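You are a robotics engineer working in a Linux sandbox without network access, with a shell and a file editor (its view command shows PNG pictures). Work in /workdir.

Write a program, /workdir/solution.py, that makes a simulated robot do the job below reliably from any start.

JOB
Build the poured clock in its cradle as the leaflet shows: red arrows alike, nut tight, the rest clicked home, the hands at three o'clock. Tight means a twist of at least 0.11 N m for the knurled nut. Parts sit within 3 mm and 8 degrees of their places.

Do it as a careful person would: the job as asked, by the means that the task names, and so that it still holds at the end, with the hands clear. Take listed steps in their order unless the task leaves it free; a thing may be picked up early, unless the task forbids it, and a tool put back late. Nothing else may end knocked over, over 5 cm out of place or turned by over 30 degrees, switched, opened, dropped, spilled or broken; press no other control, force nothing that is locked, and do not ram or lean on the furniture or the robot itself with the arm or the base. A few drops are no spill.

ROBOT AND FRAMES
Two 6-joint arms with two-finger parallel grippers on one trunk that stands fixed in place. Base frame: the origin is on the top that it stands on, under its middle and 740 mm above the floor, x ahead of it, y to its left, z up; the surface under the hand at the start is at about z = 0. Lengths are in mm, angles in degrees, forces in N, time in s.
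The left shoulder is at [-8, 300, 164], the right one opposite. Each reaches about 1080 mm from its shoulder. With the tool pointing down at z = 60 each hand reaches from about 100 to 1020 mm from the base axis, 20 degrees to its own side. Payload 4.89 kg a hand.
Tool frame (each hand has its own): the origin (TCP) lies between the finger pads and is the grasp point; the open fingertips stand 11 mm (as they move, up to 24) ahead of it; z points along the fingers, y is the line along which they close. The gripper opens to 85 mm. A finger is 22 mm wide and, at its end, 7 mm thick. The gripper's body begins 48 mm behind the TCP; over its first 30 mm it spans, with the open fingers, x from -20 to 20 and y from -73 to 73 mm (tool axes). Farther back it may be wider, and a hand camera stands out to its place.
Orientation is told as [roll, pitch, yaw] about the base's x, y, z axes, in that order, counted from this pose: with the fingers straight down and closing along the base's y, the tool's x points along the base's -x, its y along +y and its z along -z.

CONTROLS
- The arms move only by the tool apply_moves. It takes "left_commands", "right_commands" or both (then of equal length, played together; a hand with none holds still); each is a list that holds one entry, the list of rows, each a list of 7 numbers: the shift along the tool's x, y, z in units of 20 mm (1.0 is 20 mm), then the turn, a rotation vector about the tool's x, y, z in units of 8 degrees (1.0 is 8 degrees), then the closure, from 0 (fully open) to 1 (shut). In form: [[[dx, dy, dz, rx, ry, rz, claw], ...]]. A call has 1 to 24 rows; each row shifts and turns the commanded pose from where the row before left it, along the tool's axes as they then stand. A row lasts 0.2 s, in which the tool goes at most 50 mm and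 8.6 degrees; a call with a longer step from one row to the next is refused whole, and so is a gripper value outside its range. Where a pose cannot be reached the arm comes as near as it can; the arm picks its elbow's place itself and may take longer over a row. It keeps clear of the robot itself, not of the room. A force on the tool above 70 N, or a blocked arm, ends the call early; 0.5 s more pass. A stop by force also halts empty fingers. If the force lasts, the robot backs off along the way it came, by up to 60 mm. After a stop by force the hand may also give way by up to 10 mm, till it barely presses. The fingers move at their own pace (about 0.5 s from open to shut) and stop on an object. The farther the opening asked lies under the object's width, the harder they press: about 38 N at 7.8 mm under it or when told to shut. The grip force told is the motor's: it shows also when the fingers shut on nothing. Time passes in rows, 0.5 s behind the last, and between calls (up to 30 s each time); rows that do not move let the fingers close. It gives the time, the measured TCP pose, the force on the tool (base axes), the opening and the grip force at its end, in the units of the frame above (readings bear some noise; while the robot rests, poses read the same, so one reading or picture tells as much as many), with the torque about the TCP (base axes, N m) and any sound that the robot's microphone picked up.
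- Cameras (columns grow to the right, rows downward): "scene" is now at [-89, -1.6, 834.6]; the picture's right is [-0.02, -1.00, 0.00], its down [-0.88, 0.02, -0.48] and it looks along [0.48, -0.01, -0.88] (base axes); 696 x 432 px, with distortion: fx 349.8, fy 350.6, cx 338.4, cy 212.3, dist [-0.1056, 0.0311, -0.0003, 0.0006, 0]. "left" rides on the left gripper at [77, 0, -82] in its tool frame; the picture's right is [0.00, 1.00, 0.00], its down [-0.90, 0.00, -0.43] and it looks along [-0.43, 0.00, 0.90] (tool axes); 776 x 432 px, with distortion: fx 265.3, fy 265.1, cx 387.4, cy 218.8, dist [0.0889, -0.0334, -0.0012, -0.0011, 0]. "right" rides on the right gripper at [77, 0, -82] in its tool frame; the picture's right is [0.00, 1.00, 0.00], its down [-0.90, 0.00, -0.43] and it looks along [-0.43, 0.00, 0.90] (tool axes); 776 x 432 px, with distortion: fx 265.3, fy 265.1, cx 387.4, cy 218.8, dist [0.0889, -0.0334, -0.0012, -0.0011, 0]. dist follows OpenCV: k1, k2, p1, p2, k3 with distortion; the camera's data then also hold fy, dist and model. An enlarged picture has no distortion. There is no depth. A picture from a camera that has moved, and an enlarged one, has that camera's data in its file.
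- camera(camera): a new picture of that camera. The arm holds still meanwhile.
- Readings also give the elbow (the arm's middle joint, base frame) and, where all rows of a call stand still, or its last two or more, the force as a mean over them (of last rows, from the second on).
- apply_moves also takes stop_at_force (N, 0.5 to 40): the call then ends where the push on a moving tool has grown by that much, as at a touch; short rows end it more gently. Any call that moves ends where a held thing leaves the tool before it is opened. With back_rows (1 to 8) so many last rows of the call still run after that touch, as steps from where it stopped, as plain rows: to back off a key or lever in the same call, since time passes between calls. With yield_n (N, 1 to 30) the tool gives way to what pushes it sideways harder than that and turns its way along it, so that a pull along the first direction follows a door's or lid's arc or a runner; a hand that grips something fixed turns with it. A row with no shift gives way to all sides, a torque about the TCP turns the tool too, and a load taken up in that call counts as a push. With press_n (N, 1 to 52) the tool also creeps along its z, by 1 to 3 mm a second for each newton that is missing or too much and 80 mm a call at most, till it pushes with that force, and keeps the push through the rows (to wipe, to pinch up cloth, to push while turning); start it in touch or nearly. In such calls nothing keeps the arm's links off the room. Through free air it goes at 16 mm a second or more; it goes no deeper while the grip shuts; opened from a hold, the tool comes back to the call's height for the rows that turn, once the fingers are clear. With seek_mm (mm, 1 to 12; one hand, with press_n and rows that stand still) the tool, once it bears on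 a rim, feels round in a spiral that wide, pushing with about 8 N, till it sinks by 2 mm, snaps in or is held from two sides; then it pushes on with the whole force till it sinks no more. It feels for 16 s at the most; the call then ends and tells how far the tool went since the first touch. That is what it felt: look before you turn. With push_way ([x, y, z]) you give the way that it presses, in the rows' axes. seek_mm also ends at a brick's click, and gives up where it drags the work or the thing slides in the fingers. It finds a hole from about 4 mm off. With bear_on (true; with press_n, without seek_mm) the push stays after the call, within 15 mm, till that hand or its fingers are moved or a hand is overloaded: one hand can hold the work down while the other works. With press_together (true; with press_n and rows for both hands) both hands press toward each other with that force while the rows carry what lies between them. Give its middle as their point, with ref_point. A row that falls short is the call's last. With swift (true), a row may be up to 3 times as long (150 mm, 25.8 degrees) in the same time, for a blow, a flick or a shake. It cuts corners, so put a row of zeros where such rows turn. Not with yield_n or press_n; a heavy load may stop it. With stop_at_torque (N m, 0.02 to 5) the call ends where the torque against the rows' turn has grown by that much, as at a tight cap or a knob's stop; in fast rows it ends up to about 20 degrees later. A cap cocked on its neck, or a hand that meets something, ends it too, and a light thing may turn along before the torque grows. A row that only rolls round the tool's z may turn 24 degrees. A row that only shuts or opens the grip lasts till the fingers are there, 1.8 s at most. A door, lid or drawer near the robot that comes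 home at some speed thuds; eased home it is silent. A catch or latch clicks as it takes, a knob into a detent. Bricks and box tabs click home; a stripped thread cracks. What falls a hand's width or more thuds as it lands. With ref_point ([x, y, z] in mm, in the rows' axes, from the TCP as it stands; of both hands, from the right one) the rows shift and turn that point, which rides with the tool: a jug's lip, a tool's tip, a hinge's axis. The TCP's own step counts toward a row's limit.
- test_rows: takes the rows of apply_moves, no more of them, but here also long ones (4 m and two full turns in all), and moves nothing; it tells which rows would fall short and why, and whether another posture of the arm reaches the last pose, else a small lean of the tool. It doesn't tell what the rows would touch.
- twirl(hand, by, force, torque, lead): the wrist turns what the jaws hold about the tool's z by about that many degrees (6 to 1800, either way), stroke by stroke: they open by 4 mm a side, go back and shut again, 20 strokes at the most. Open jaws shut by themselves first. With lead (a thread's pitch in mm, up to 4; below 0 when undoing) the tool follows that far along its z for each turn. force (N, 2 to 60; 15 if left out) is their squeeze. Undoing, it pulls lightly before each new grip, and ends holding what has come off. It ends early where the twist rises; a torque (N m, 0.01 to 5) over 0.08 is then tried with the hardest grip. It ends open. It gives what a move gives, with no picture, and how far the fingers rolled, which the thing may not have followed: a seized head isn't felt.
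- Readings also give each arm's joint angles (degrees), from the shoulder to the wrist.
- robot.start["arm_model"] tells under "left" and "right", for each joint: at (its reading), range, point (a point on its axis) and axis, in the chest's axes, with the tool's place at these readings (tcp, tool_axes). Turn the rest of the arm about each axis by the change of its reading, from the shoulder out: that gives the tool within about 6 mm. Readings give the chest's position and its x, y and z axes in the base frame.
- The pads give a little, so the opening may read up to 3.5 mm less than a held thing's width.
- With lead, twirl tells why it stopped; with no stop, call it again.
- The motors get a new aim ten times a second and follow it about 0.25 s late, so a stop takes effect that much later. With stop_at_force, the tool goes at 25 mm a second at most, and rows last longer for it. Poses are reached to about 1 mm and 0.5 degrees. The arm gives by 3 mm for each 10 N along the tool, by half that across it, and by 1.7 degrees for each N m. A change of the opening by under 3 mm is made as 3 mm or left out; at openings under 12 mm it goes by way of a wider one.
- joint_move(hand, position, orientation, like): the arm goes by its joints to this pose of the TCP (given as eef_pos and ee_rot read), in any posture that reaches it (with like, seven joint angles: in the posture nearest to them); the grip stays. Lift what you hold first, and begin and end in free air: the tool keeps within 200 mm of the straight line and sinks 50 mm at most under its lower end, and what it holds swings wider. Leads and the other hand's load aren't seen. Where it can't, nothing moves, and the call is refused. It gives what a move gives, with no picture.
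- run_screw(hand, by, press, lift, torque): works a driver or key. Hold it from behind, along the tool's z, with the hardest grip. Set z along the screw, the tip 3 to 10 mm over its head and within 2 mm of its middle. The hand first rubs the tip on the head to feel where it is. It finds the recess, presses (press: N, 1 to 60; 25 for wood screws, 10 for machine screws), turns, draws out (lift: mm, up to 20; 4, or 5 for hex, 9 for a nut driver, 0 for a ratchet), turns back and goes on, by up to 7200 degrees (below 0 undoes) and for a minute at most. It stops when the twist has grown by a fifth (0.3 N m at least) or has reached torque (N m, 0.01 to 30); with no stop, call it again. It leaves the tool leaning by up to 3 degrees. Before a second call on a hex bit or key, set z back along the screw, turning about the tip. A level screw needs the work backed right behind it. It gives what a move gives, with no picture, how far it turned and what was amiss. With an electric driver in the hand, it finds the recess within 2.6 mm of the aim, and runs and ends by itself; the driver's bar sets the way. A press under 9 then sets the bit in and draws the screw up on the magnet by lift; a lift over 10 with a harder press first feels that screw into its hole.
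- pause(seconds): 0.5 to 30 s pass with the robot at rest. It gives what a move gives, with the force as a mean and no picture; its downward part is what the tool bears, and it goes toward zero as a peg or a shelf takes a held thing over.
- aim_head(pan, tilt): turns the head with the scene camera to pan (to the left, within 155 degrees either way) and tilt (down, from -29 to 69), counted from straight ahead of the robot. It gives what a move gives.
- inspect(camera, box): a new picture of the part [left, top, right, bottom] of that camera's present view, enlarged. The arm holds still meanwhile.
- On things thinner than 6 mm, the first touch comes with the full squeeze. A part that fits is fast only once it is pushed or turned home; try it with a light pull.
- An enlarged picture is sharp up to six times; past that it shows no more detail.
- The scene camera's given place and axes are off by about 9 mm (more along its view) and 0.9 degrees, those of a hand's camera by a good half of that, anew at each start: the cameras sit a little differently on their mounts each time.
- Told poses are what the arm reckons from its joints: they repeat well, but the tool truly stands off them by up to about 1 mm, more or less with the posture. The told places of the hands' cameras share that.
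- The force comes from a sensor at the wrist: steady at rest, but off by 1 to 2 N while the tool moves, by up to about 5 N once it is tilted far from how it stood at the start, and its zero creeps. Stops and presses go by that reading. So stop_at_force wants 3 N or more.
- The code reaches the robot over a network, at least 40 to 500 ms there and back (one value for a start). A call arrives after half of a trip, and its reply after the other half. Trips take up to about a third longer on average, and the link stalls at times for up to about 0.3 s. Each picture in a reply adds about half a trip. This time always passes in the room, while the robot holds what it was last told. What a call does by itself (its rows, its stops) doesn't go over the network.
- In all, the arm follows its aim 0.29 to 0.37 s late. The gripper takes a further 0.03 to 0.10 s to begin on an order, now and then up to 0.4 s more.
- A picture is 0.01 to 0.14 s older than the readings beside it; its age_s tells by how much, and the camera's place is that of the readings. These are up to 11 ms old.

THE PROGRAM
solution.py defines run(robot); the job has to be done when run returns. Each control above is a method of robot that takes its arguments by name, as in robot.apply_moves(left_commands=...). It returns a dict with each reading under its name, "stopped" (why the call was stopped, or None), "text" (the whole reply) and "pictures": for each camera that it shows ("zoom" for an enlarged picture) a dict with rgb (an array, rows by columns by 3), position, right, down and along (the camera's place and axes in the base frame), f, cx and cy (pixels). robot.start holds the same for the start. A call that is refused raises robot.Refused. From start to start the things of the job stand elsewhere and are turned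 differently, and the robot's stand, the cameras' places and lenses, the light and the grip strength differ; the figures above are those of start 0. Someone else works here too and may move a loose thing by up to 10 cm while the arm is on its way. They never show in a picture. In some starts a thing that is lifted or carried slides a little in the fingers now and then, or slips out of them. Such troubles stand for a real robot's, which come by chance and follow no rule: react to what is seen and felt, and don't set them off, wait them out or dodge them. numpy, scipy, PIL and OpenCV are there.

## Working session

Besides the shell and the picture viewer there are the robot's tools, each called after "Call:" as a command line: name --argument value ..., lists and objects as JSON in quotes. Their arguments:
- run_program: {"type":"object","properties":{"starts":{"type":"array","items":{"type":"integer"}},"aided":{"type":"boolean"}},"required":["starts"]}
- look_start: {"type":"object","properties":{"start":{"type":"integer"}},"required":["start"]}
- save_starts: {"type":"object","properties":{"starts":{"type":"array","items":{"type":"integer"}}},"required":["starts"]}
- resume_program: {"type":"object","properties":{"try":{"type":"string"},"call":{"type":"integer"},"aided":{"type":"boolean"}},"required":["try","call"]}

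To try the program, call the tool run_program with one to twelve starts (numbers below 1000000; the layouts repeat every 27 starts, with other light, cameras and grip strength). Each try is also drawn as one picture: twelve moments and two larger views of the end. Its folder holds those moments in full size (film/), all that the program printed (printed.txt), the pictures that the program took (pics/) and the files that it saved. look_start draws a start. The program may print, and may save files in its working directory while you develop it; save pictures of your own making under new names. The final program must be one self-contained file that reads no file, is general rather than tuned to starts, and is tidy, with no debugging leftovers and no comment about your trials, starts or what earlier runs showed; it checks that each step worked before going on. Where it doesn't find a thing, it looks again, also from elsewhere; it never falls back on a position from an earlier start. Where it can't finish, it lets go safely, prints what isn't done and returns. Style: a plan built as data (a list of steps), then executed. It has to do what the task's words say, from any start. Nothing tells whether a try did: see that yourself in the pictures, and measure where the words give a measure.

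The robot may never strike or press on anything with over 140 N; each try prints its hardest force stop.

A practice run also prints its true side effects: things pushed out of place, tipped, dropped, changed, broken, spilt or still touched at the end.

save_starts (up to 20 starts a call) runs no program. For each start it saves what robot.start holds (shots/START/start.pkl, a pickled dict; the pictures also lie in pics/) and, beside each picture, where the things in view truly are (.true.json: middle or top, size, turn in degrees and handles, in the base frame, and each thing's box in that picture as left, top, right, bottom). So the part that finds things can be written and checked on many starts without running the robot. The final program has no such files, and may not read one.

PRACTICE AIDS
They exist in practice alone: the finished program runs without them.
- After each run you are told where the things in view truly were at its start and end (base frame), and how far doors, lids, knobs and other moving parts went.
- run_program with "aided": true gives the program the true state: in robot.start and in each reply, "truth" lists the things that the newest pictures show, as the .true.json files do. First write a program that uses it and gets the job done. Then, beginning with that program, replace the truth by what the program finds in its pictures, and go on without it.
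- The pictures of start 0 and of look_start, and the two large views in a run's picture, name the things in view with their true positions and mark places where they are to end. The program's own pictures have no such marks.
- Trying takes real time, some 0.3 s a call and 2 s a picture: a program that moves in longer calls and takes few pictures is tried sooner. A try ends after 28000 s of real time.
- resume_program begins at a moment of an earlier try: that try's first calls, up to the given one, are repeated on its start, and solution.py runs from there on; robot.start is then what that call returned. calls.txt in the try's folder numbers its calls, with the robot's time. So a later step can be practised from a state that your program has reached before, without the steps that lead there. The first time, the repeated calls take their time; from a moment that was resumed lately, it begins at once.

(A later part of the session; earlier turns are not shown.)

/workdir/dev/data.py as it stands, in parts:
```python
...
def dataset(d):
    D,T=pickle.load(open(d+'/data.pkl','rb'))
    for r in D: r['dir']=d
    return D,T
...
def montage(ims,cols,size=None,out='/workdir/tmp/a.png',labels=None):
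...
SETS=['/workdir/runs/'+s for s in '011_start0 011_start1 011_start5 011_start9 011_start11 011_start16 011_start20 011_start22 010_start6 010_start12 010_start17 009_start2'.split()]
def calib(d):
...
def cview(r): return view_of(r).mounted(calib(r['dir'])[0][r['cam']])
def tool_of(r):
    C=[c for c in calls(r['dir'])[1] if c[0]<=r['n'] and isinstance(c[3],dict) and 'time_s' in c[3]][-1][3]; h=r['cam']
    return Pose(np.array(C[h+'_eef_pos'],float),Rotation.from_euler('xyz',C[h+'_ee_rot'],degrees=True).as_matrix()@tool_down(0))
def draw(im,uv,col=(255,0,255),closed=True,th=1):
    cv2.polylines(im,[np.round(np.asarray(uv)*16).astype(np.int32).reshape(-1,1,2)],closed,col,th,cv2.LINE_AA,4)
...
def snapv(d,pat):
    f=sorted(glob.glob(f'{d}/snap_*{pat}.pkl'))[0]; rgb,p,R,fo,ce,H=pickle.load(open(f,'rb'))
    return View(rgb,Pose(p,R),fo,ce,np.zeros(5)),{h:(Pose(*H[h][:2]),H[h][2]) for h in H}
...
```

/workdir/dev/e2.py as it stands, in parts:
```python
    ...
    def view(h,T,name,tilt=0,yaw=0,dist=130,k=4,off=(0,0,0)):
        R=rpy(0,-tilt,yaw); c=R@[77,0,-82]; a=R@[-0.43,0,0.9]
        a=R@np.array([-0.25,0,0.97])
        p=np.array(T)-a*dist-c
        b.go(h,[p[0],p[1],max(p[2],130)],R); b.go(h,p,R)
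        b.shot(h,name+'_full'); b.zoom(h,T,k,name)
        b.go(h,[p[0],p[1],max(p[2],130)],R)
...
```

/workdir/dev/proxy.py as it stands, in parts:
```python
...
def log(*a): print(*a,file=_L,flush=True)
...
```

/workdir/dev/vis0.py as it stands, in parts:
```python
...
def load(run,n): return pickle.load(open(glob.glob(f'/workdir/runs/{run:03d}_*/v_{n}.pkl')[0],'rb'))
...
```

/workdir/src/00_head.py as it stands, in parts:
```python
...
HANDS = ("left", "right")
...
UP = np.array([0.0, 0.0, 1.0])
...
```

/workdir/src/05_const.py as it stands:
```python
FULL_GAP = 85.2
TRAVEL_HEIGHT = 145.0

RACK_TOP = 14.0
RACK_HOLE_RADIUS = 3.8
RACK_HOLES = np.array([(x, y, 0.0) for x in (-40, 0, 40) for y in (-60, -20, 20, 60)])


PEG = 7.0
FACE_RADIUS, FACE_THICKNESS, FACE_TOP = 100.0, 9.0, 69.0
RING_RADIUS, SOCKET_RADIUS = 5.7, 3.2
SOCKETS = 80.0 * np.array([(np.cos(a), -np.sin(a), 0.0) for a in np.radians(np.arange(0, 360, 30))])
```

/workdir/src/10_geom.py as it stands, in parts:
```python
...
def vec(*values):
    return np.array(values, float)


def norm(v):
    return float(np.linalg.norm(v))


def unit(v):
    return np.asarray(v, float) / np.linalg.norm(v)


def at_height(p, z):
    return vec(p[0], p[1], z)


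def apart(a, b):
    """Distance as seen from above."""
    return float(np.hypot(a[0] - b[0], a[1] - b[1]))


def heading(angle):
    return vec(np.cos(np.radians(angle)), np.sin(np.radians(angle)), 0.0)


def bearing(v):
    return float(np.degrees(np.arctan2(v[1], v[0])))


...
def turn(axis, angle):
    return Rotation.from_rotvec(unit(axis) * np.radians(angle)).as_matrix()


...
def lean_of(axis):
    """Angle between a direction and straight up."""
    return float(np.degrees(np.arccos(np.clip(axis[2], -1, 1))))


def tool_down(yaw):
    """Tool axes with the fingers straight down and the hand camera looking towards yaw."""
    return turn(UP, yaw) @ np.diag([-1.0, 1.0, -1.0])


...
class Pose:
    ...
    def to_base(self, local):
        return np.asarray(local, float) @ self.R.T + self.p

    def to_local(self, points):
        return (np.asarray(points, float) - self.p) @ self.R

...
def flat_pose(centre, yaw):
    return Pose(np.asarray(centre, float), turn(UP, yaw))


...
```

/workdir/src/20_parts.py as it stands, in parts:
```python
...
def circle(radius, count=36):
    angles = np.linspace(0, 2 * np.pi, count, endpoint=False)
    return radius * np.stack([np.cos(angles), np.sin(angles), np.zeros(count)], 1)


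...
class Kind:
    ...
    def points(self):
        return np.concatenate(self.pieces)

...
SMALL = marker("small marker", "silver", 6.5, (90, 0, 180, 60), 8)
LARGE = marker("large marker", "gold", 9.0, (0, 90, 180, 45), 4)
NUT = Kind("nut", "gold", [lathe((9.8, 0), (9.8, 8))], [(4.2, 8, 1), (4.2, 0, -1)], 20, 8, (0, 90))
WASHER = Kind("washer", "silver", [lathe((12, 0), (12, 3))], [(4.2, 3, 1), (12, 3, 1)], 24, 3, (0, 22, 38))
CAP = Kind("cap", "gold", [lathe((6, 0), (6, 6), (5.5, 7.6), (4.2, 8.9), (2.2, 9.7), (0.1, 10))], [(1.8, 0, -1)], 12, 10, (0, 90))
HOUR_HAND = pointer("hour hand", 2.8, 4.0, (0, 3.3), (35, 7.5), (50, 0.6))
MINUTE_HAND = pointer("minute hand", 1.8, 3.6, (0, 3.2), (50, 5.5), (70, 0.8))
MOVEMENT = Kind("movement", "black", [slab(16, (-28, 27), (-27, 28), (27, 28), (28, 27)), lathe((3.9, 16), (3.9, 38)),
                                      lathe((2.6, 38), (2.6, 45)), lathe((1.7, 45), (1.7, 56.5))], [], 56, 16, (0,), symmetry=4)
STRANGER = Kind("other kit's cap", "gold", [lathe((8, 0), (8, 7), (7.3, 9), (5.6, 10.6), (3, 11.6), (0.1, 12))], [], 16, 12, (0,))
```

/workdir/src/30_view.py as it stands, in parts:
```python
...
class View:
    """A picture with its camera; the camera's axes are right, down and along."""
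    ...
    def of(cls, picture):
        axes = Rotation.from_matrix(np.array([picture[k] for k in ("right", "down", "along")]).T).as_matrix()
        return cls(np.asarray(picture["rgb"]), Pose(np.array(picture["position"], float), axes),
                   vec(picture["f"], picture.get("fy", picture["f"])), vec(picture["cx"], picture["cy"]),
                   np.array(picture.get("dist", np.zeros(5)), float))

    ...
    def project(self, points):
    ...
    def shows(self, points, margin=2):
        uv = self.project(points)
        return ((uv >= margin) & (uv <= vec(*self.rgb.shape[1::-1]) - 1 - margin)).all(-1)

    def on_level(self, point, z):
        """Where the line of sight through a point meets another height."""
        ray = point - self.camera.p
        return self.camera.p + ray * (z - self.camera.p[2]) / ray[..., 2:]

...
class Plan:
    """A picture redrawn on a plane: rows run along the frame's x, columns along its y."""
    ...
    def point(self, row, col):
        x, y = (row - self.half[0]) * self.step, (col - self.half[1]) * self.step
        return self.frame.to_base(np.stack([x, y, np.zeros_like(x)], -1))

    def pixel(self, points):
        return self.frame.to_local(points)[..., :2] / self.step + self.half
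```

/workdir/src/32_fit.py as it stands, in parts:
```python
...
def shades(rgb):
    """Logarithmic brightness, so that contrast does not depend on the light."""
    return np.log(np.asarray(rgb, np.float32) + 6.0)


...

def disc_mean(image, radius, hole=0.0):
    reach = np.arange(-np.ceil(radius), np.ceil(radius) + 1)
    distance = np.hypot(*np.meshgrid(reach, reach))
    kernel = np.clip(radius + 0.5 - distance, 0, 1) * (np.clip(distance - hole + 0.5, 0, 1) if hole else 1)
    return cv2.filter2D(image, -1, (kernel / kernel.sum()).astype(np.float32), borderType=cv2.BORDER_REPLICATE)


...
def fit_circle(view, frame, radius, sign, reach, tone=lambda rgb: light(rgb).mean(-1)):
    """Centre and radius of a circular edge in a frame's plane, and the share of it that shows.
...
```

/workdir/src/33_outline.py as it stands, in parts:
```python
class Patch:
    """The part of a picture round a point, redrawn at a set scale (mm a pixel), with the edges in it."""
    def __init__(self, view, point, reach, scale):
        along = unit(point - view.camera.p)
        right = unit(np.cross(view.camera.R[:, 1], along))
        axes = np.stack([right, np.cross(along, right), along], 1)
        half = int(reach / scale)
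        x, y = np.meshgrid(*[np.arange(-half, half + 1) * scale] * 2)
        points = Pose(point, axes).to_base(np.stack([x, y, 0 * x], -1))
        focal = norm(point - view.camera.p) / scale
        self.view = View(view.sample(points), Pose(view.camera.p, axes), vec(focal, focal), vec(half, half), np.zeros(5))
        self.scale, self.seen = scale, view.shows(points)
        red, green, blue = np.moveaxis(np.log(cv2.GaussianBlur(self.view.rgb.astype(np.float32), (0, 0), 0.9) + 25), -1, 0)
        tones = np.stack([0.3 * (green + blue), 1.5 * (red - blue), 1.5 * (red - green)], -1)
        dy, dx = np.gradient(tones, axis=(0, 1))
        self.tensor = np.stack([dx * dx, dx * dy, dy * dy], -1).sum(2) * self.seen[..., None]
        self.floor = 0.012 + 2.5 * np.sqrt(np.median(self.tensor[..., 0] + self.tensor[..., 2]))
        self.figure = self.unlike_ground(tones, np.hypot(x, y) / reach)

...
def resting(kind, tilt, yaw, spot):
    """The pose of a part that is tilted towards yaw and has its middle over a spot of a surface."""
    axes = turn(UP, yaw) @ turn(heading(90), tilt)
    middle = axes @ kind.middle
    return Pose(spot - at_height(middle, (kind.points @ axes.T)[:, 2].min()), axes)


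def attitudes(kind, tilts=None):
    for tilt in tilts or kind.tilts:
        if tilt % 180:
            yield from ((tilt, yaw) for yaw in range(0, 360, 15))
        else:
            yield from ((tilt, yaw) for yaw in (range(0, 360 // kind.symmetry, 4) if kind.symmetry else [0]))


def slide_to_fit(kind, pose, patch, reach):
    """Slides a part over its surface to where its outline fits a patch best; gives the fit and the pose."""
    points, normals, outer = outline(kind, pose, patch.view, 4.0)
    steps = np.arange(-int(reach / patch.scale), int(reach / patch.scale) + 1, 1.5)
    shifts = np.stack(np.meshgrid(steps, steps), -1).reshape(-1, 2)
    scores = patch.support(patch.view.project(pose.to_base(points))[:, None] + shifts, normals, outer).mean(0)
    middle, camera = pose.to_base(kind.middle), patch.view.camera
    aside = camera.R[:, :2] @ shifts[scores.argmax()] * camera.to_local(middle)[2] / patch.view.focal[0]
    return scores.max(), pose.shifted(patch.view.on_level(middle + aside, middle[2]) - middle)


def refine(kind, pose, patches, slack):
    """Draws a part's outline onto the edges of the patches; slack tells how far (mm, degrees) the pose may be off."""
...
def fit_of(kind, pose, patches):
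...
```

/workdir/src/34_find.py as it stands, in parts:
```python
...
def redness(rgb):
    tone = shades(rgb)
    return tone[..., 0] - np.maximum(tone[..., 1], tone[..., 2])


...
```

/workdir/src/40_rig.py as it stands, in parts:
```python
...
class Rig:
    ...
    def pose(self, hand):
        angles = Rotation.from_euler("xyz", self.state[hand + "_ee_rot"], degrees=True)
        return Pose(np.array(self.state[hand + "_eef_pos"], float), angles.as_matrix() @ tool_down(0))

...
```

View /workdir/tmp/a.png

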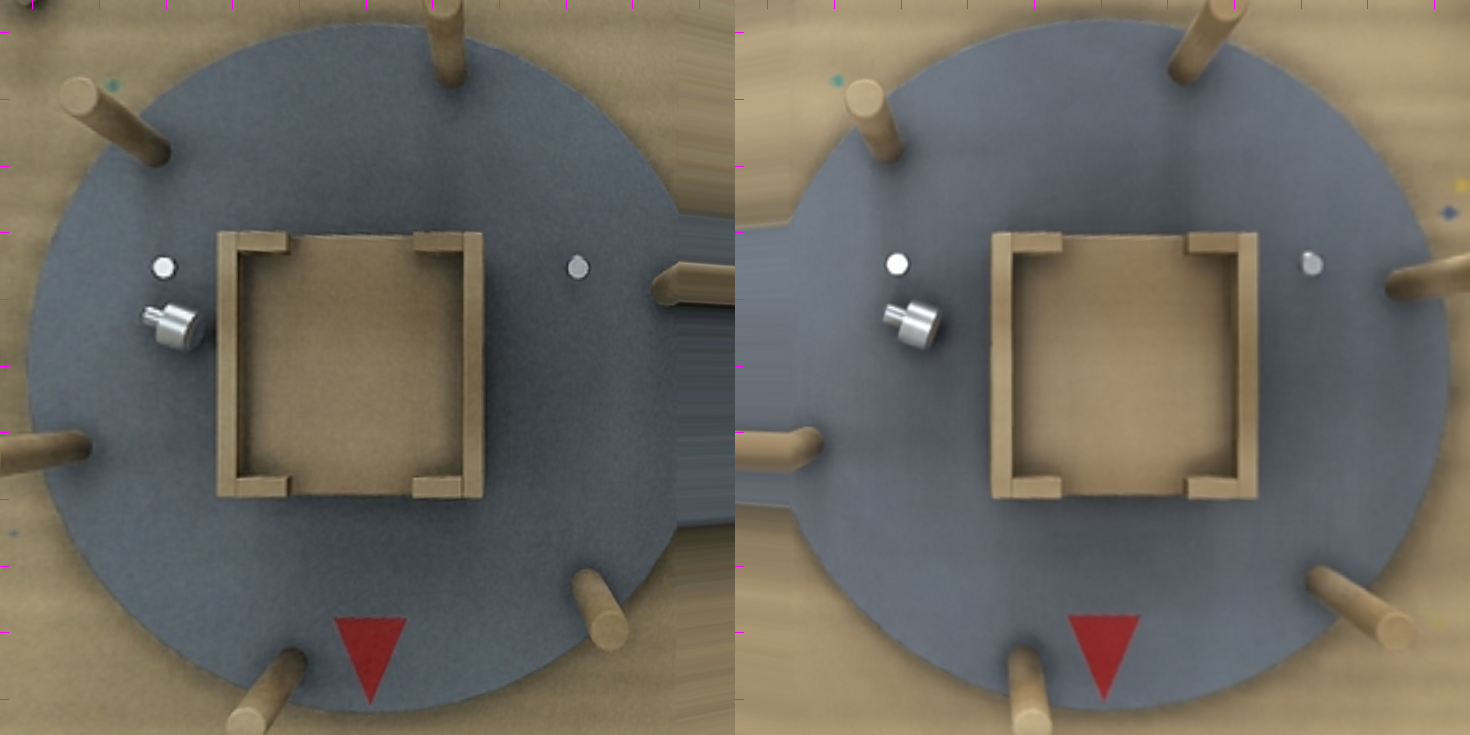

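```bash
cd /workdir && cat >> src/05_const.py <<'E'
PLATE_RADIUS, PLATE_TOP, NEST_FLOOR = 103.8, 9.0, 44.0
E
cat > src/25_room.py <<'E'
# ---------------------------------------------------------------- the room

@dataclass
class Solid:
    """A prism along its frame's z: a box of these half sizes, widened all round by a radius."""

    pose: Pose
    half: np.ndarray
    radius: float = 0.0

    @classmethod
    def box(cls, frame, *spans):
        spans = np.array(spans, float)
        return cls(Pose(frame.to_base(spans.mean(1)), frame.R), np.ptp(spans, axis=1) / 2)

    @classmethod
    def rod(cls, frame, x, y, radius, *span):
        return replace(cls.box(frame, (x, x), (y, y), span), radius=radius)

    @classmethod
    def round(cls, frame, piece):
        """The solid round a convex piece of a part."""
        low, high = piece.min(0), piece.max(0)
        if len(piece) >= len(circle(1)):
            return cls.rod(frame, 0, 0, high[0], low[2], high[2])
        return cls.box(frame, *zip(low, high))

    @property
    def top(self):
        return self.pose.p[2] + self.half[2]

    def distance(self, points):
        x, y, z = np.moveaxis(np.abs(self.pose.to_local(points)) - self.half, -1, 0)
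        flat = np.hypot(np.maximum(x, 0), np.maximum(y, 0)) + np.minimum(np.maximum(x, y), 0) - self.radius
        return np.hypot(np.maximum(flat, 0), np.maximum(z, 0)) + np.minimum(np.maximum(flat, z), 0)


def clearance(solids, points):
    """For each point, the distance to the nearest solid."""
    least = np.full(np.shape(points)[:-1], 1000.0)
    for solid in solids:
        least = np.minimum(least, solid.distance(points))
    return least


@dataclass(eq=False)
class Thing:
    """A loose part as last seen."""

    kind: Kind
    pose: Pose
    fit: float = 0.0
    sure: bool = False

    @property
    def middle(self):
        return self.pose.to_base(self.kind.middle)

    @property
    def tilt(self):
        return lean_of(self.pose.R[:, 2])

    @property
    def foot(self):
        return float(self.pose.to_base(self.kind.points)[:, 2].min())

    @property
    def solids(self):
        return [Solid.round(self.pose, piece) for piece in self.kind.pieces]


class Room:
    """What stands on the table: floors that parts may lie on, walls that they may not, and the parts."""

    def __init__(self, rack, cradle, arms):
        rack, here = Pose(at_height(rack.p, 0), rack.R), flat_pose(np.zeros(3), 0)
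        self.rack, self.cradle = rack, cradle
        self.face = None
        self.things = []
        self.table = Solid.box(here, (-2000, 2000), (-2000, 2000), (-50, 0))
        self.bars = [Solid.box(rack, (x - 14, x + 14), (y - 4, y + 4), (0, 12))
                     for x, y in ((95, 50), (95, 8), (145, 50), (145, -9.5), (95, -55))]
        self.stands = [Solid.box(rack, (-60, 60), (-80, 80), (0, RACK_TOP)), Solid.box(rack, (60, 170), (-75, 75), (0, 4)),
                       Solid.box(rack, (-60, 0), (-175, -80), (0, 4)), Solid.rod(cradle, 0, 0, PLATE_RADIUS, 0, PLATE_TOP)]
        self.leaflet = Solid.box(Pose(cradle.to_base(vec(188, 0, 0)), cradle.R @ turn(heading(90), 36)),
                                 (0, 200), (-330, 330), (0, 330))
        self.robot = [Solid.rod(here, 0, 0, 52, 0, 900)] + [Solid.rod(here, *arm.base[:2], 77, 0, 200) for arm in arms]
        self.cradle_parts = ([Solid.box(cradle, (-34, 34), (-34, 34), (0, 50))]
                             + [Solid.rod(cradle, *89 * heading(angle)[:2], 5, 0, 60) for angle in range(-15, 345, 60)]
                             + [Solid.rod(cradle, -30, y, 3.5, 0, 12) for y in (-62, 62)])
        self.built = []

    @property
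    def floors(self):
        """Highest first."""
        return sorted([self.table, *self.stands, *self.bars], key=lambda solid: -solid.top)

    @property
    def walls(self):
        face = [Solid.rod(self.face, 0, 0, FACE_RADIUS, -FACE_THICKNESS, 0), Solid.rod(self.face, 0, 0, 50, -70, 0)] if self.face else []
        return [self.leaflet, *self.robot, *self.cradle_parts, *face, *self.built]

    def obstacles(self, but=None):
        return self.floors + self.walls + [solid for thing in self.things if thing is not but for solid in thing.solids]

    def level(self, point):
        """The height of the highest floor under a point."""
        return next(floor.top for floor in self.floors if floor.distance(at_height(point, floor.top - 0.5)) <= 0)

    def hides(self, view, point):
        """Whether a wall is in the line of sight to a point."""
        sight = point + unit(view.camera.p - point) * np.arange(0, 200, 3)[:, None]
        return clearance(self.walls, sight).min() < 1.5


E
cat > tmp/t.py <<'E'
exec(open('/workdir/dev/data.py').read())
import time
def tones_of(rgb):
    red, green, blue = np.moveaxis(np.log(rgb + 25), -1, 0)
    return np.stack([0.3 * (green + blue), 1.5 * (red - blue), 1.5 * (red - green)], -1)
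def strangeness(plan, radius, rank):
    tones = tones_of(cv2.GaussianBlur(plan.rgb, (0, 0), 0.8))
    D=[]
    for dx, dy, _ in circle(radius / plan.step, 24):
        change = tones - cv2.warpAffine(tones, np.float32([[1, 0, dx], [0, 1, dy]]), tones.shape[1::-1], borderMode=cv2.BORDER_REPLICATE)
        D.append(np.einsum('...i,...i',change,change))
    return np.sqrt(np.partition(np.array(D), rank, axis=0)[rank])
ims=[];pos=[];neg=[]
class A: 
    def __init__(s,b): s.base=b
for d in SETS[:11]:
    D,T=dataset(d); m,rack=calib(d); cr=flat_pose(at_height(rack.p+vec(45,220,0),0),0)
    room=Room(rack,cr,[A(vec(60,420,0)),A(vec(60,-420,0))])
    room.face=flat_pose(at_height([t for t in T if 'face' in t['name']][0]['centre'],69),0)
    P=[t for t in T if any(k in t['name'] for k in('marker','nut','cap','washer','hand'))]
    for r in D:
        if r['tag'] not in('survey',): continue
        v=cview(r); t0=time.time()
        pl=Plan(v,flat_pose(vec(*r['target'],8),0),230,1.2)
        s=strangeness(pl,18,4); resp=disc_mean(np.minimum(s,0.3),5.5/1.2)*cv2.erode(pl.seen.astype(np.uint8),np.ones((9,9)))
        pk=np.argwhere((resp==cv2.dilate(resp,np.ones((15,15))))&(resp>0.04))
        C=[(pl.points[a,b],resp[a,b]) for a,b in pk]; C=[(p,x) for p,x in C if not room.hides(v,p) and p[0]<cr.p[0]+215 and p[0]>-60]
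        used=set()
        for t in P:
            c=vec(*t['centre'])
            if not v.shows(c,14) or room.hides(v,c) or np.abs(c[:2]-r['target']).max()>220: continue
            g=v.on_level(c,8); near=[(x,i) for i,(p,x) in enumerate(C) if apart(p,g)<(45 if 'hand' in t['name'] else 12)]
            used|={i for x,i in near}
            pos.append((max(near)[0] if near else 0,t['name'][:7],v,c))
        neg+=[(x,v,p) for i,(p,x) in enumerate(C) if i not in used]
print(time.time()-t0,len(pos),len(neg))
for th in (0.05,0.07,0.09,0.11,0.13,0.15): print(th,sum(p[0]<th for p in pos),sum(n[0]>th for n in neg))
pos.sort(key=lambda a:a[0]); neg.sort(key=lambda a:-a[0])
neg=[n for n in neg if n[0]>0.09]; neg=neg[::max(1,len(neg)//48)][:48]
montage([Patch(v,c,25,0.5).view.rgb for x,n,v,c in pos[:24]]+[Patch(v,c,25,0.5).view.rgb for x,v,c in neg],12,(125,125),labels=[f'{x:.2f} {n}' for x,n,v,c in pos[:24]]+[f'N{x:.2f}' for x,v,c in neg])
E
python3 tmp/t.py
```

```text
0.09395360946655273 352 5658
0.05 6 5433
0.07 6 5016
0.09 6 4615
0.11 6 4174
0.13 6 3658
0.15 6 3341
```

View /workdir/tmp/a.png

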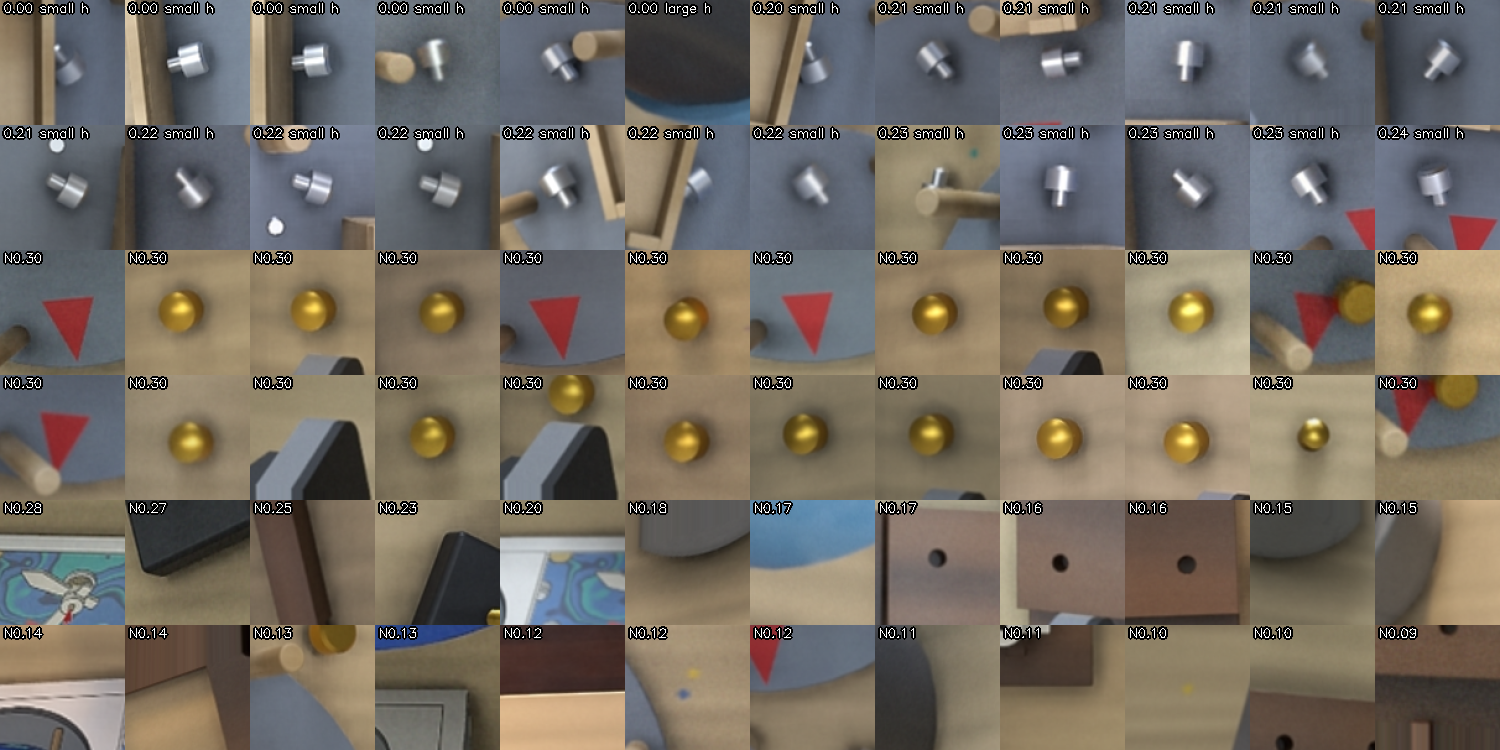

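```bash
cd /workdir && cat > src/26_hand.py <<'E'
def tip_ahead(gap):
    """How far the fingertips stand ahead of the TCP; they swing on links 57.5 mm long."""
    return float(np.sqrt(57.5 ** 2 - (gap / 2 - 5.7) ** 2) - 33)


def fingers(gap):
    """Boxes round both fingers as spans along the tool's axes."""
    tip, inner = tip_ahead(gap), gap / 2
    sections = [(PAD / 2, 7, 0, 12), (PAD / 2, 12.5, 12, 30), (14, 21, 30, 38), (20, 31, 38, 57)]
    return [((-width, width), sorted((side * inner, side * (inner + thickness))), (tip - back, tip - front))
            for width, thickness, front, back in sections for side in (-1, 1)]


def body(gap):
    """Boxes round the rest of the gripper, its camera and the wrist."""
    links = 63 + 10 * gap / FULL_GAP
    return [((-20, 20), sorted((side * 12, side * (gap / 2 + 40))), (-48, min(tip_ahead(gap) - 57, -40))) for side in (-1, 1)] + [
        ((-20, 20), (-links, links), (-95, -48)), ((-40, 40), (-42, 42), (-160, -75)), ((-58, -35), (-25, 25), (-118, -73)),
        ((35, 102), (-26, 26), (-125, -72)), ((-50, 50), (-50, 50), (-290, -160))]


def skin(boxes, spacing):
    """Points all over the surface of boxes."""
    points = []
    for spans in boxes:
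        grid = np.stack(np.meshgrid(*[np.linspace(a, b, int((b - a) / spacing) + 2) for a, b in spans]), -1)
        outer = np.ones(grid.shape[:3], bool)
        outer[1:-1, 1:-1, 1:-1] = False
        points.append(grid[outer])
    return np.concatenate(points)


E
echo 'PAD = 22.0' >> src/05_const.py
cat > tmp/t2.py <<'E'
exec(open('/workdir/dev/data.py').read())
ims=[]
def show(v,H,hs):
    im=np.ascontiguousarray(np.clip(v.rgb*1.5,0,255).astype(np.uint8))
    for h in hs:
        P,g=H[h]
        for b in fingers(g)+body(g):
            c=np.array(list(product(*b))); uv=v.project(P.to_base(c))
            if v.camera.to_local(P.to_base(c))[:,2].min()>10: draw(im,cv2.convexHull(uv.astype(np.float32))[:,0])
    return im
v,H=snapv('runs/018_start0','154_meet'); ims.append(show(v,H,['right']))
v,H=snapv('runs/018_start0','156_meet'); ims.append(show(v,H,HANDS))
st=pickle.load(open('shots/0/start.pkl','rb'))
for s in (3,7):
  st=pickle.load(open(f'shots/{s}/start.pkl','rb')); v=View.of(st['pictures']['scene'])
  H={h:(Pose(np.array(st[h+'_eef_pos']),Rotation.from_euler('xyz',st[h+'_ee_rot'],degrees=True).as_matrix()@tool_down(0)),85) for h in HANDS}
  ims.append(show(v,H,HANDS))
montage(ims,2,(776,436))
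E
python3 tmp/t2.py
```

```text
(no output)
```

View /workdir/tmp/a.png

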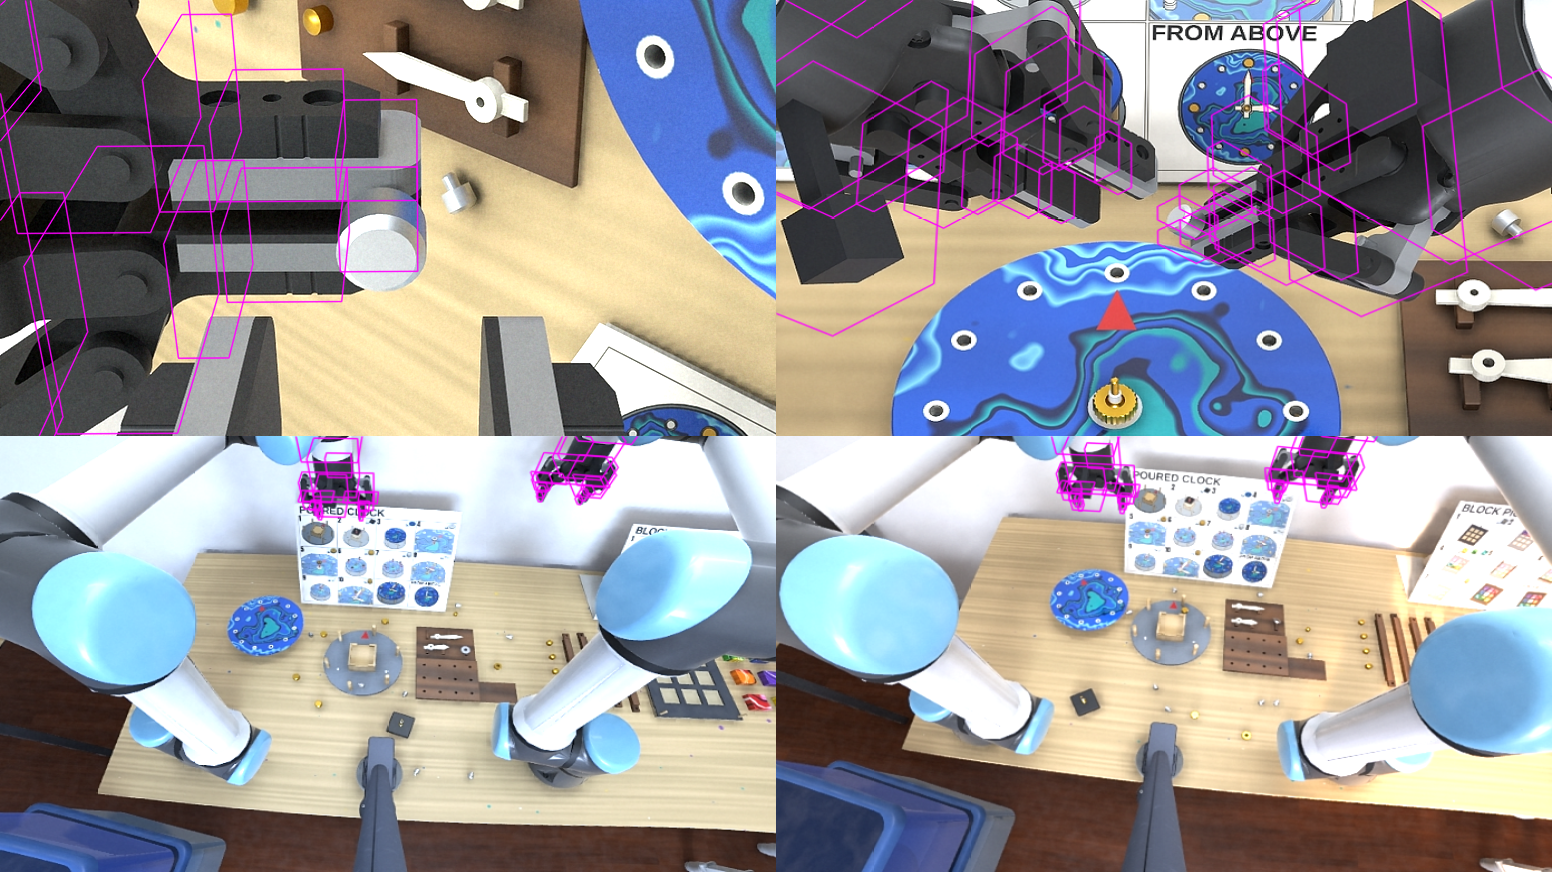

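```bash
cd /workdir && python3 - <<'E'
import re
p='src/26_hand.py'; s=open(p).read()
s=s.replace("[(PAD / 2, 7, 0, 12), (PAD / 2, 12.5, 12, 30), (14, 21, 30, 38), (20, 31, 38, 57)]","[(PAD / 2, 7, 0, 7), (PAD / 2, 12.5, 7, 30), (14, 21, 30, 38), (20, 31, 38, 57)]")
s=s.replace("((35, 102), (-26, 26), (-125, -72))","((35, 100), (-23, 23), (-125, -74))")
open(p,'w').write(s)
p='src/25_room.py'; s=open(p).read()
s=s.replace('''    def distance(self, points):
        x, y, z''','''    @property
    def corners(self):
        corners = np.array(list(product((-1, 1), repeat=3))) * self.half
        return self.pose.to_base((corners[:, None] + circle(self.radius, 16)).reshape(-1, 3))

    def distance(self, points):
        x, y, z''')
s=s.replace('''        self.built = []
''','''        self.arrow = Solid.box(cradle, (75, 101), (-10, 10), (PLATE_TOP, PLATE_TOP))
        self.built = []
''')
open(p,'w').write(s)
p='src/33_outline.py'; s=open(p).read()
s=s.replace('''        red, green, blue = np.moveaxis(np.log(cv2.GaussianBlur(self.view.rgb.astype(np.float32), (0, 0), 0.9) + 25), -1, 0)
        tones = np.stack([0.3 * (green + blue), 1.5 * (red - blue), 1.5 * (red - green)], -1)
''','''        tones = tones_of(self.view.rgb)
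''')
open(p,'w').write(s)
p='src/32_fit.py'; s=open(p).read()
s=s.replace('''def disc_mean(''','''def tones_of(rgb):
    """Brightness, yellowness and redness, weighted so that a step in each tells about as much."""
    red, green, blue = np.moveaxis(np.log(cv2.GaussianBlur(np.asarray(rgb, np.float32), (0, 0), 0.9) + 25), -1, 0)
    return np.stack([0.3 * (green + blue), 1.5 * (red - blue), 1.5 * (red - green)], -1)


def disc_mean(''',1)
open(p,'w').write(s)
E
cat > src/35_spot.py <<'E'
def blueness(rgb):
    tone = shades(rgb)
    return tone[..., 2] - tone[..., 0]


def cradle_in(view, around, half, step=3.0):
    """Rough centre of the cradle: a bluish plate with a pale nest in it and the pale table round it."""
    plan = Plan(view, around, half, step)
    tone = blueness(plan.rgb)
    response = disc_mean(tone, 98 / step, 60 / step) - np.maximum(disc_mean(tone, 24 / step), disc_mean(tone, 125 / step, 110 / step))
    return plan.points[np.unravel_index(response.argmax(), response.shape)] if response.max() > 0.15 else None


def cradle_from(view, around):
    """The cradle's pose from the rim of its plate and its red arrow, or None."""
    centre = cradle_in(view, flat_pose(around, 0), 170)
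    if centre is None:
        return None
    for reach in (24, 4):
        centre, radius, share = fit_circle(view, flat_pose(centre, 0), PLATE_RADIUS, -1, reach, blueness)
    plan = Plan(view, flat_pose(centre, 0), 105, 0.5)
    red = cv2.GaussianBlur(redness(plan.rgb), (0, 0), 1) * (np.abs(np.linalg.norm(plan.points - centre, axis=-1) - 86) < 16)
    arrow = plan.points[red > 0.65 * red.max()]
    if share < 0.55 or abs(radius - PLATE_RADIUS) > 1.5 or len(arrow) < 400 or arrow.std(0).max() > 9:
        return None
    return flat_pose(at_height(centre, 0), bearing(arrow.mean(0) - centre))


# ---------------------------------------------------------------- finding the loose parts

def covered(plan, view, solids, margin):
    """Where solids stand in front of a plan's plane."""
    mask = np.zeros(plan.seen.shape, np.uint8)
    for solid in solids:
        corners = solid.corners
        corners[:, 2] = np.minimum(corners[:, 2], view.camera.p[2] - 20)
        pixels = plan.pixel(view.on_level(corners, plan.frame.p[2]))[:, ::-1]
        cv2.fillConvexPoly(mask, cv2.convexHull(pixels.round().astype(np.int32)), 1)
    return cv2.distanceTransform(1 - mask, cv2.DIST_L2, 3) * plan.step <= margin


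def standing_out(plan):
    """How much each place differs from nearly all of a ring round it, as a part does and an edge does not."""
    tones, distances = tones_of(plan.rgb), []
    for dx, dy, _ in circle(15, 24):
        shifted = cv2.warpAffine(tones, np.float32([[1, 0, dx], [0, 1, dy]]), tones.shape[1::-1], borderMode=cv2.BORDER_REPLICATE)
        distances.append(((tones - shifted) ** 2).sum(-1))
    return cv2.medianBlur(np.minimum(np.sqrt(np.partition(distances, 4, axis=0)[4]), 0.3), 5) / 0.3


@dataclass
class Blob:
    """Something that may be a part: where its line of sight passes, what it could be, and along which way it lies."""

    point: np.ndarray
    kinds: list
    yaws: list = None


def blob_at(plan, response, peak):
    labels = cv2.connectedComponents((disc_mean(response, 3) > 0.45).astype(np.uint8))[1]
    points = plan.points[labels == labels[peak]] if labels[peak] else plan.points[peak][None]
    along = np.linalg.svd(points - points.mean(0), full_matrices=False)[2][0]
    yellow = tones_of(plan.rgb)[..., 1]
    near = np.linalg.norm(plan.points - plan.points[peak], axis=-1) < 6
    gold = np.percentile(yellow[near], 80) > np.percentile(yellow[plan.seen], 60) + 0.2
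    small = Blob(plan.points[peak], [kind for kind in SMALL_KINDS if (kind.colour == "gold") == gold])
    if gold or np.ptp(points @ along) < 36:
        return [small]
    ends = points[[np.argmin(points @ along), np.argmax(points @ along)]]
    return [Blob(ends.mean(0), [HOUR_HAND, MINUTE_HAND], bearing(along) + np.add.outer((0, 180), np.arange(-9, 10, 3)).ravel()), small]


def supported(room, kind, pose, view):
    """The poses along a part's line of sight in which it rests on a floor."""
    middle, points = pose.to_base(kind.middle), pose.to_base(kind.points)
    foot, poses = points[:, 2].min(), []
    for floor in room.floors:
        shift = view.on_level(middle, middle[2] + floor.top - foot) - middle
        low = points[points[:, 2] < foot + 1] + shift
        low = np.concatenate([low, (low + low.mean(0)) / 2, [low.mean(0)]])
        if floor.distance(low).min() < 1.5 and clearance(room.floors, points + shift).min() > -3:
            if not any(abs(other.p[2] - pose.p[2] - shift[2]) < 0.1 for other in poses):
                poses.append(pose.shifted(shift))
    return poses


def identify(room, views, blob):
    """The part that fits a blob best in pictures from one or more places."""
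    spot = views[0].on_level(blob.point, room.level(blob.point) + 6) - 6 * UP
    reach = max(kind.reach for kind in blob.kinds) + 11
    scale = max(1.0, reach / 36)
    rough = [Patch(view, spot + 6 * UP, reach + 4 * i, 0.5 * scale) for i, view in enumerate(views)]
    guesses = []
    for kind in blob.kinds:
        for tilt in kind.tilts:
            yaws = yaws_of(kind, tilt) if blob.yaws is None else blob.yaws
            fits = [slide_to_fit(kind, resting(kind, tilt, yaw, spot), rough[0], 7 * scale ** 2) for yaw in yaws]
            for _, pose in sorted(fits, key=lambda fit: -fit[0])[:2]:
                guesses += [(fit_of(kind, on, rough), kind, tilt, on) for on in supported(room, kind, pose, views[0])]
    if not guesses:
        return None
    guesses = sorted(guesses, key=lambda guess: -guess[0])[:4]
    middle = guesses[0][3].to_base(guesses[0][1].middle)
    fine = [Patch(view, middle, reach - 3, 0.28 * scale) for view in views]
    fits = [(*refine(kind, pose, fine, slack_of(kind, tilt, len(views))), kind) for _, kind, tilt, pose in guesses]
    fit, pose, kind = max(fits, key=lambda fit: fit[0])
    return Thing(kind, pose, fit, len(views) > 1)


def slack_of(kind, tilt, views):
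    leaning = 8 if tilt % 90 else 4 if kind.symmetry == 1 and views > 1 else 1
    return vec(5, 5, 0.3 if leaning == 1 else 1, leaning, leaning, 30)


E
python3 - <<'E'
p='/workdir/src/33_outline.py'; s=open(p).read()
a=s.index('def attitudes'); b=s.index('def slide_to_fit')
s=s[:a]+'''def yaws_of(kind, tilt):
    if tilt % 180:
        return range(0, 360, 15)
    return range(0, 360 // kind.symmetry, 4) if kind.symmetry else [0]


'''+s[b:]
open(p,'w').write(s)
p='/workdir/src/20_parts.py'; s=open(p).read()
s=s.rstrip('\n')+'\nSMALL_KINDS = [SMALL, LARGE, NUT, WASHER, CAP, STRANGER]\n\n\n'
s=s.replace('''[(1.8, 0, -1)], 12, 10, (0, 90))''','''[(1.8, 0, -1), (6, 0, -1)], 12, 10, (0, 90, 180))''')
open(p,'w').write(s)
E
cat > tmp/t.py <<'E'
exec(open('/workdir/dev/data.py').read())
import time
ims=[];pos=[];neg=[];col=[]
class A: 
    def __init__(s,b): s.base=b
for d in SETS[:11]:
    D,T=dataset(d); m,rack=calib(d); cr=flat_pose(at_height(rack.p+vec(45,220,0),0),0)
    room=Room(rack,cr,[A(vec(60,420,0)),A(vec(60,-420,0))])
    room.face=flat_pose(at_height([t for t in T if 'face' in t['name']][0]['centre'],69),0)
    P=[t for t in T if any(k in t['name'] for k in('marker','nut','cap','washer','hand'))]
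    mv=[t for t in T if 'movem' in t['name']][0]; mv=Thing(MOVEMENT,flat_pose(at_height(mv['centre'],0),mv['yaw']))
    for r in D:
        if r['tag'] not in('survey',): continue
        v=cview(r); t0=time.time()
        pl=Plan(v,flat_pose(vec(*r['target'],8),0),230,1.2); tool=tool_of(r)
        free=~covered(pl,v,room.walls+[room.arrow]+mv.solids+[Solid.box(tool,*b) for b in fingers(r['gap'])],2)&cv2.erode(pl.seen.astype(np.uint8),np.ones((5,5))).astype(bool)
        s=standing_out(pl)*free; resp=disc_mean(s,4.5); tie=resp+0.1*disc_mean(s,8)
        C=[]
        while tie.max()>0.4:
            pk=np.unravel_index(tie.argmax(),tie.shape); C.append((pl.points[pk],resp[pk],blob_at(pl,s,pk)))
            tie[np.linalg.norm(pl.points-pl.points[pk],axis=-1)<14]=0
        used=set()
        for t in P:
            c=vec(*t['centre'])
            g=v.on_level(c,8); near=[(x,i) for i,(p,x,b) in enumerate(C) if apart(p,g)<(48 if 'hand' in t['name'] else 14)]
            used|={i for x,i in near}
            if not v.shows(c,14) or room.hides(v,c) or np.abs(c[:2]-r['target']).max()>220: continue
            pos.append((max(near)[0] if near else 0,t['name'][:7],v,c))
            if near:
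                p,x,b=C[max(near)[1]]; col.append((t['name'][:8],b[0].kinds[0].name[:5],round(apart(b[0].point,g)/4)*4))
        neg+=[(x,v,p) for i,(p,x,b) in enumerate(C) if i not in used and b[0].kinds[0].colour!='gold']
print(time.time()-t0,len(pos),len(neg))
import collections; print(sorted(collections.Counter(col).items()))
for th in (0.4,0.45,0.5,0.55,0.6,0.7): print(th,sum(p[0]<th for p in pos),sum(n[0]>th for n in neg))
pos.sort(key=lambda a:a[0]); neg.sort(key=lambda a:-a[0])
neg=[n for n in neg if n[0]>0.5]; neg=neg[::max(1,len(neg)//48)][:48]
montage([Patch(v,c,25,0.5).view.rgb for x,n,v,c in pos[:12]]+[Patch(v,c,25,0.5).view.rgb for x,v,c in neg],12,(125,125),labels=[f'{x:.2f} {n}' for x,n,v,c in pos[:12]]+[f'N{x:.2f}' for x,v,c in neg])
E
python3 tmp/t.py
```

```text
0.3068840503692627 352 2034
[(('centre c', 'large', 0), 3), (('corner c', 'large', 0), 4), (('dial was', 'hour ', 0), 1), (('dial was', 'hour ', 4), 5), (('dial was', 'hour ', 8), 7), (('dial was', 'hour ', 12), 5), (('dial was', 'small', 0), 2), (('dial was', 'small', 4), 2), (('knurled ', 'large', 0), 21), (('large ho', 'hour ', 4), 1), (('large ho', 'large', 0), 55), (('large ho', 'large', 4), 37), (('large ho', 'large', 8), 1), (('large ho', 'small', 0), 2), (('long min', 'hour ', 4), 2), (('long min', 'hour ', 20), 2), (('short ho', 'hour ', 20), 1), (('short ho', 'hour ', 24), 3), (('short ho', 'small', 16), 5), (('short ho', 'small', 20), 3), (('small ho', 'hour ', 0), 1), (('small ho', 'hour ', 12), 5), (('small ho', 'hour ', 28), 2), (('small ho', 'small', 0), 91), (('small ho', 'small', 4), 90)]
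0.4 1 1682
0.45 1 1244
0.5 2 866
0.55 2 680
0.6 3 561
0.7 15 415
```

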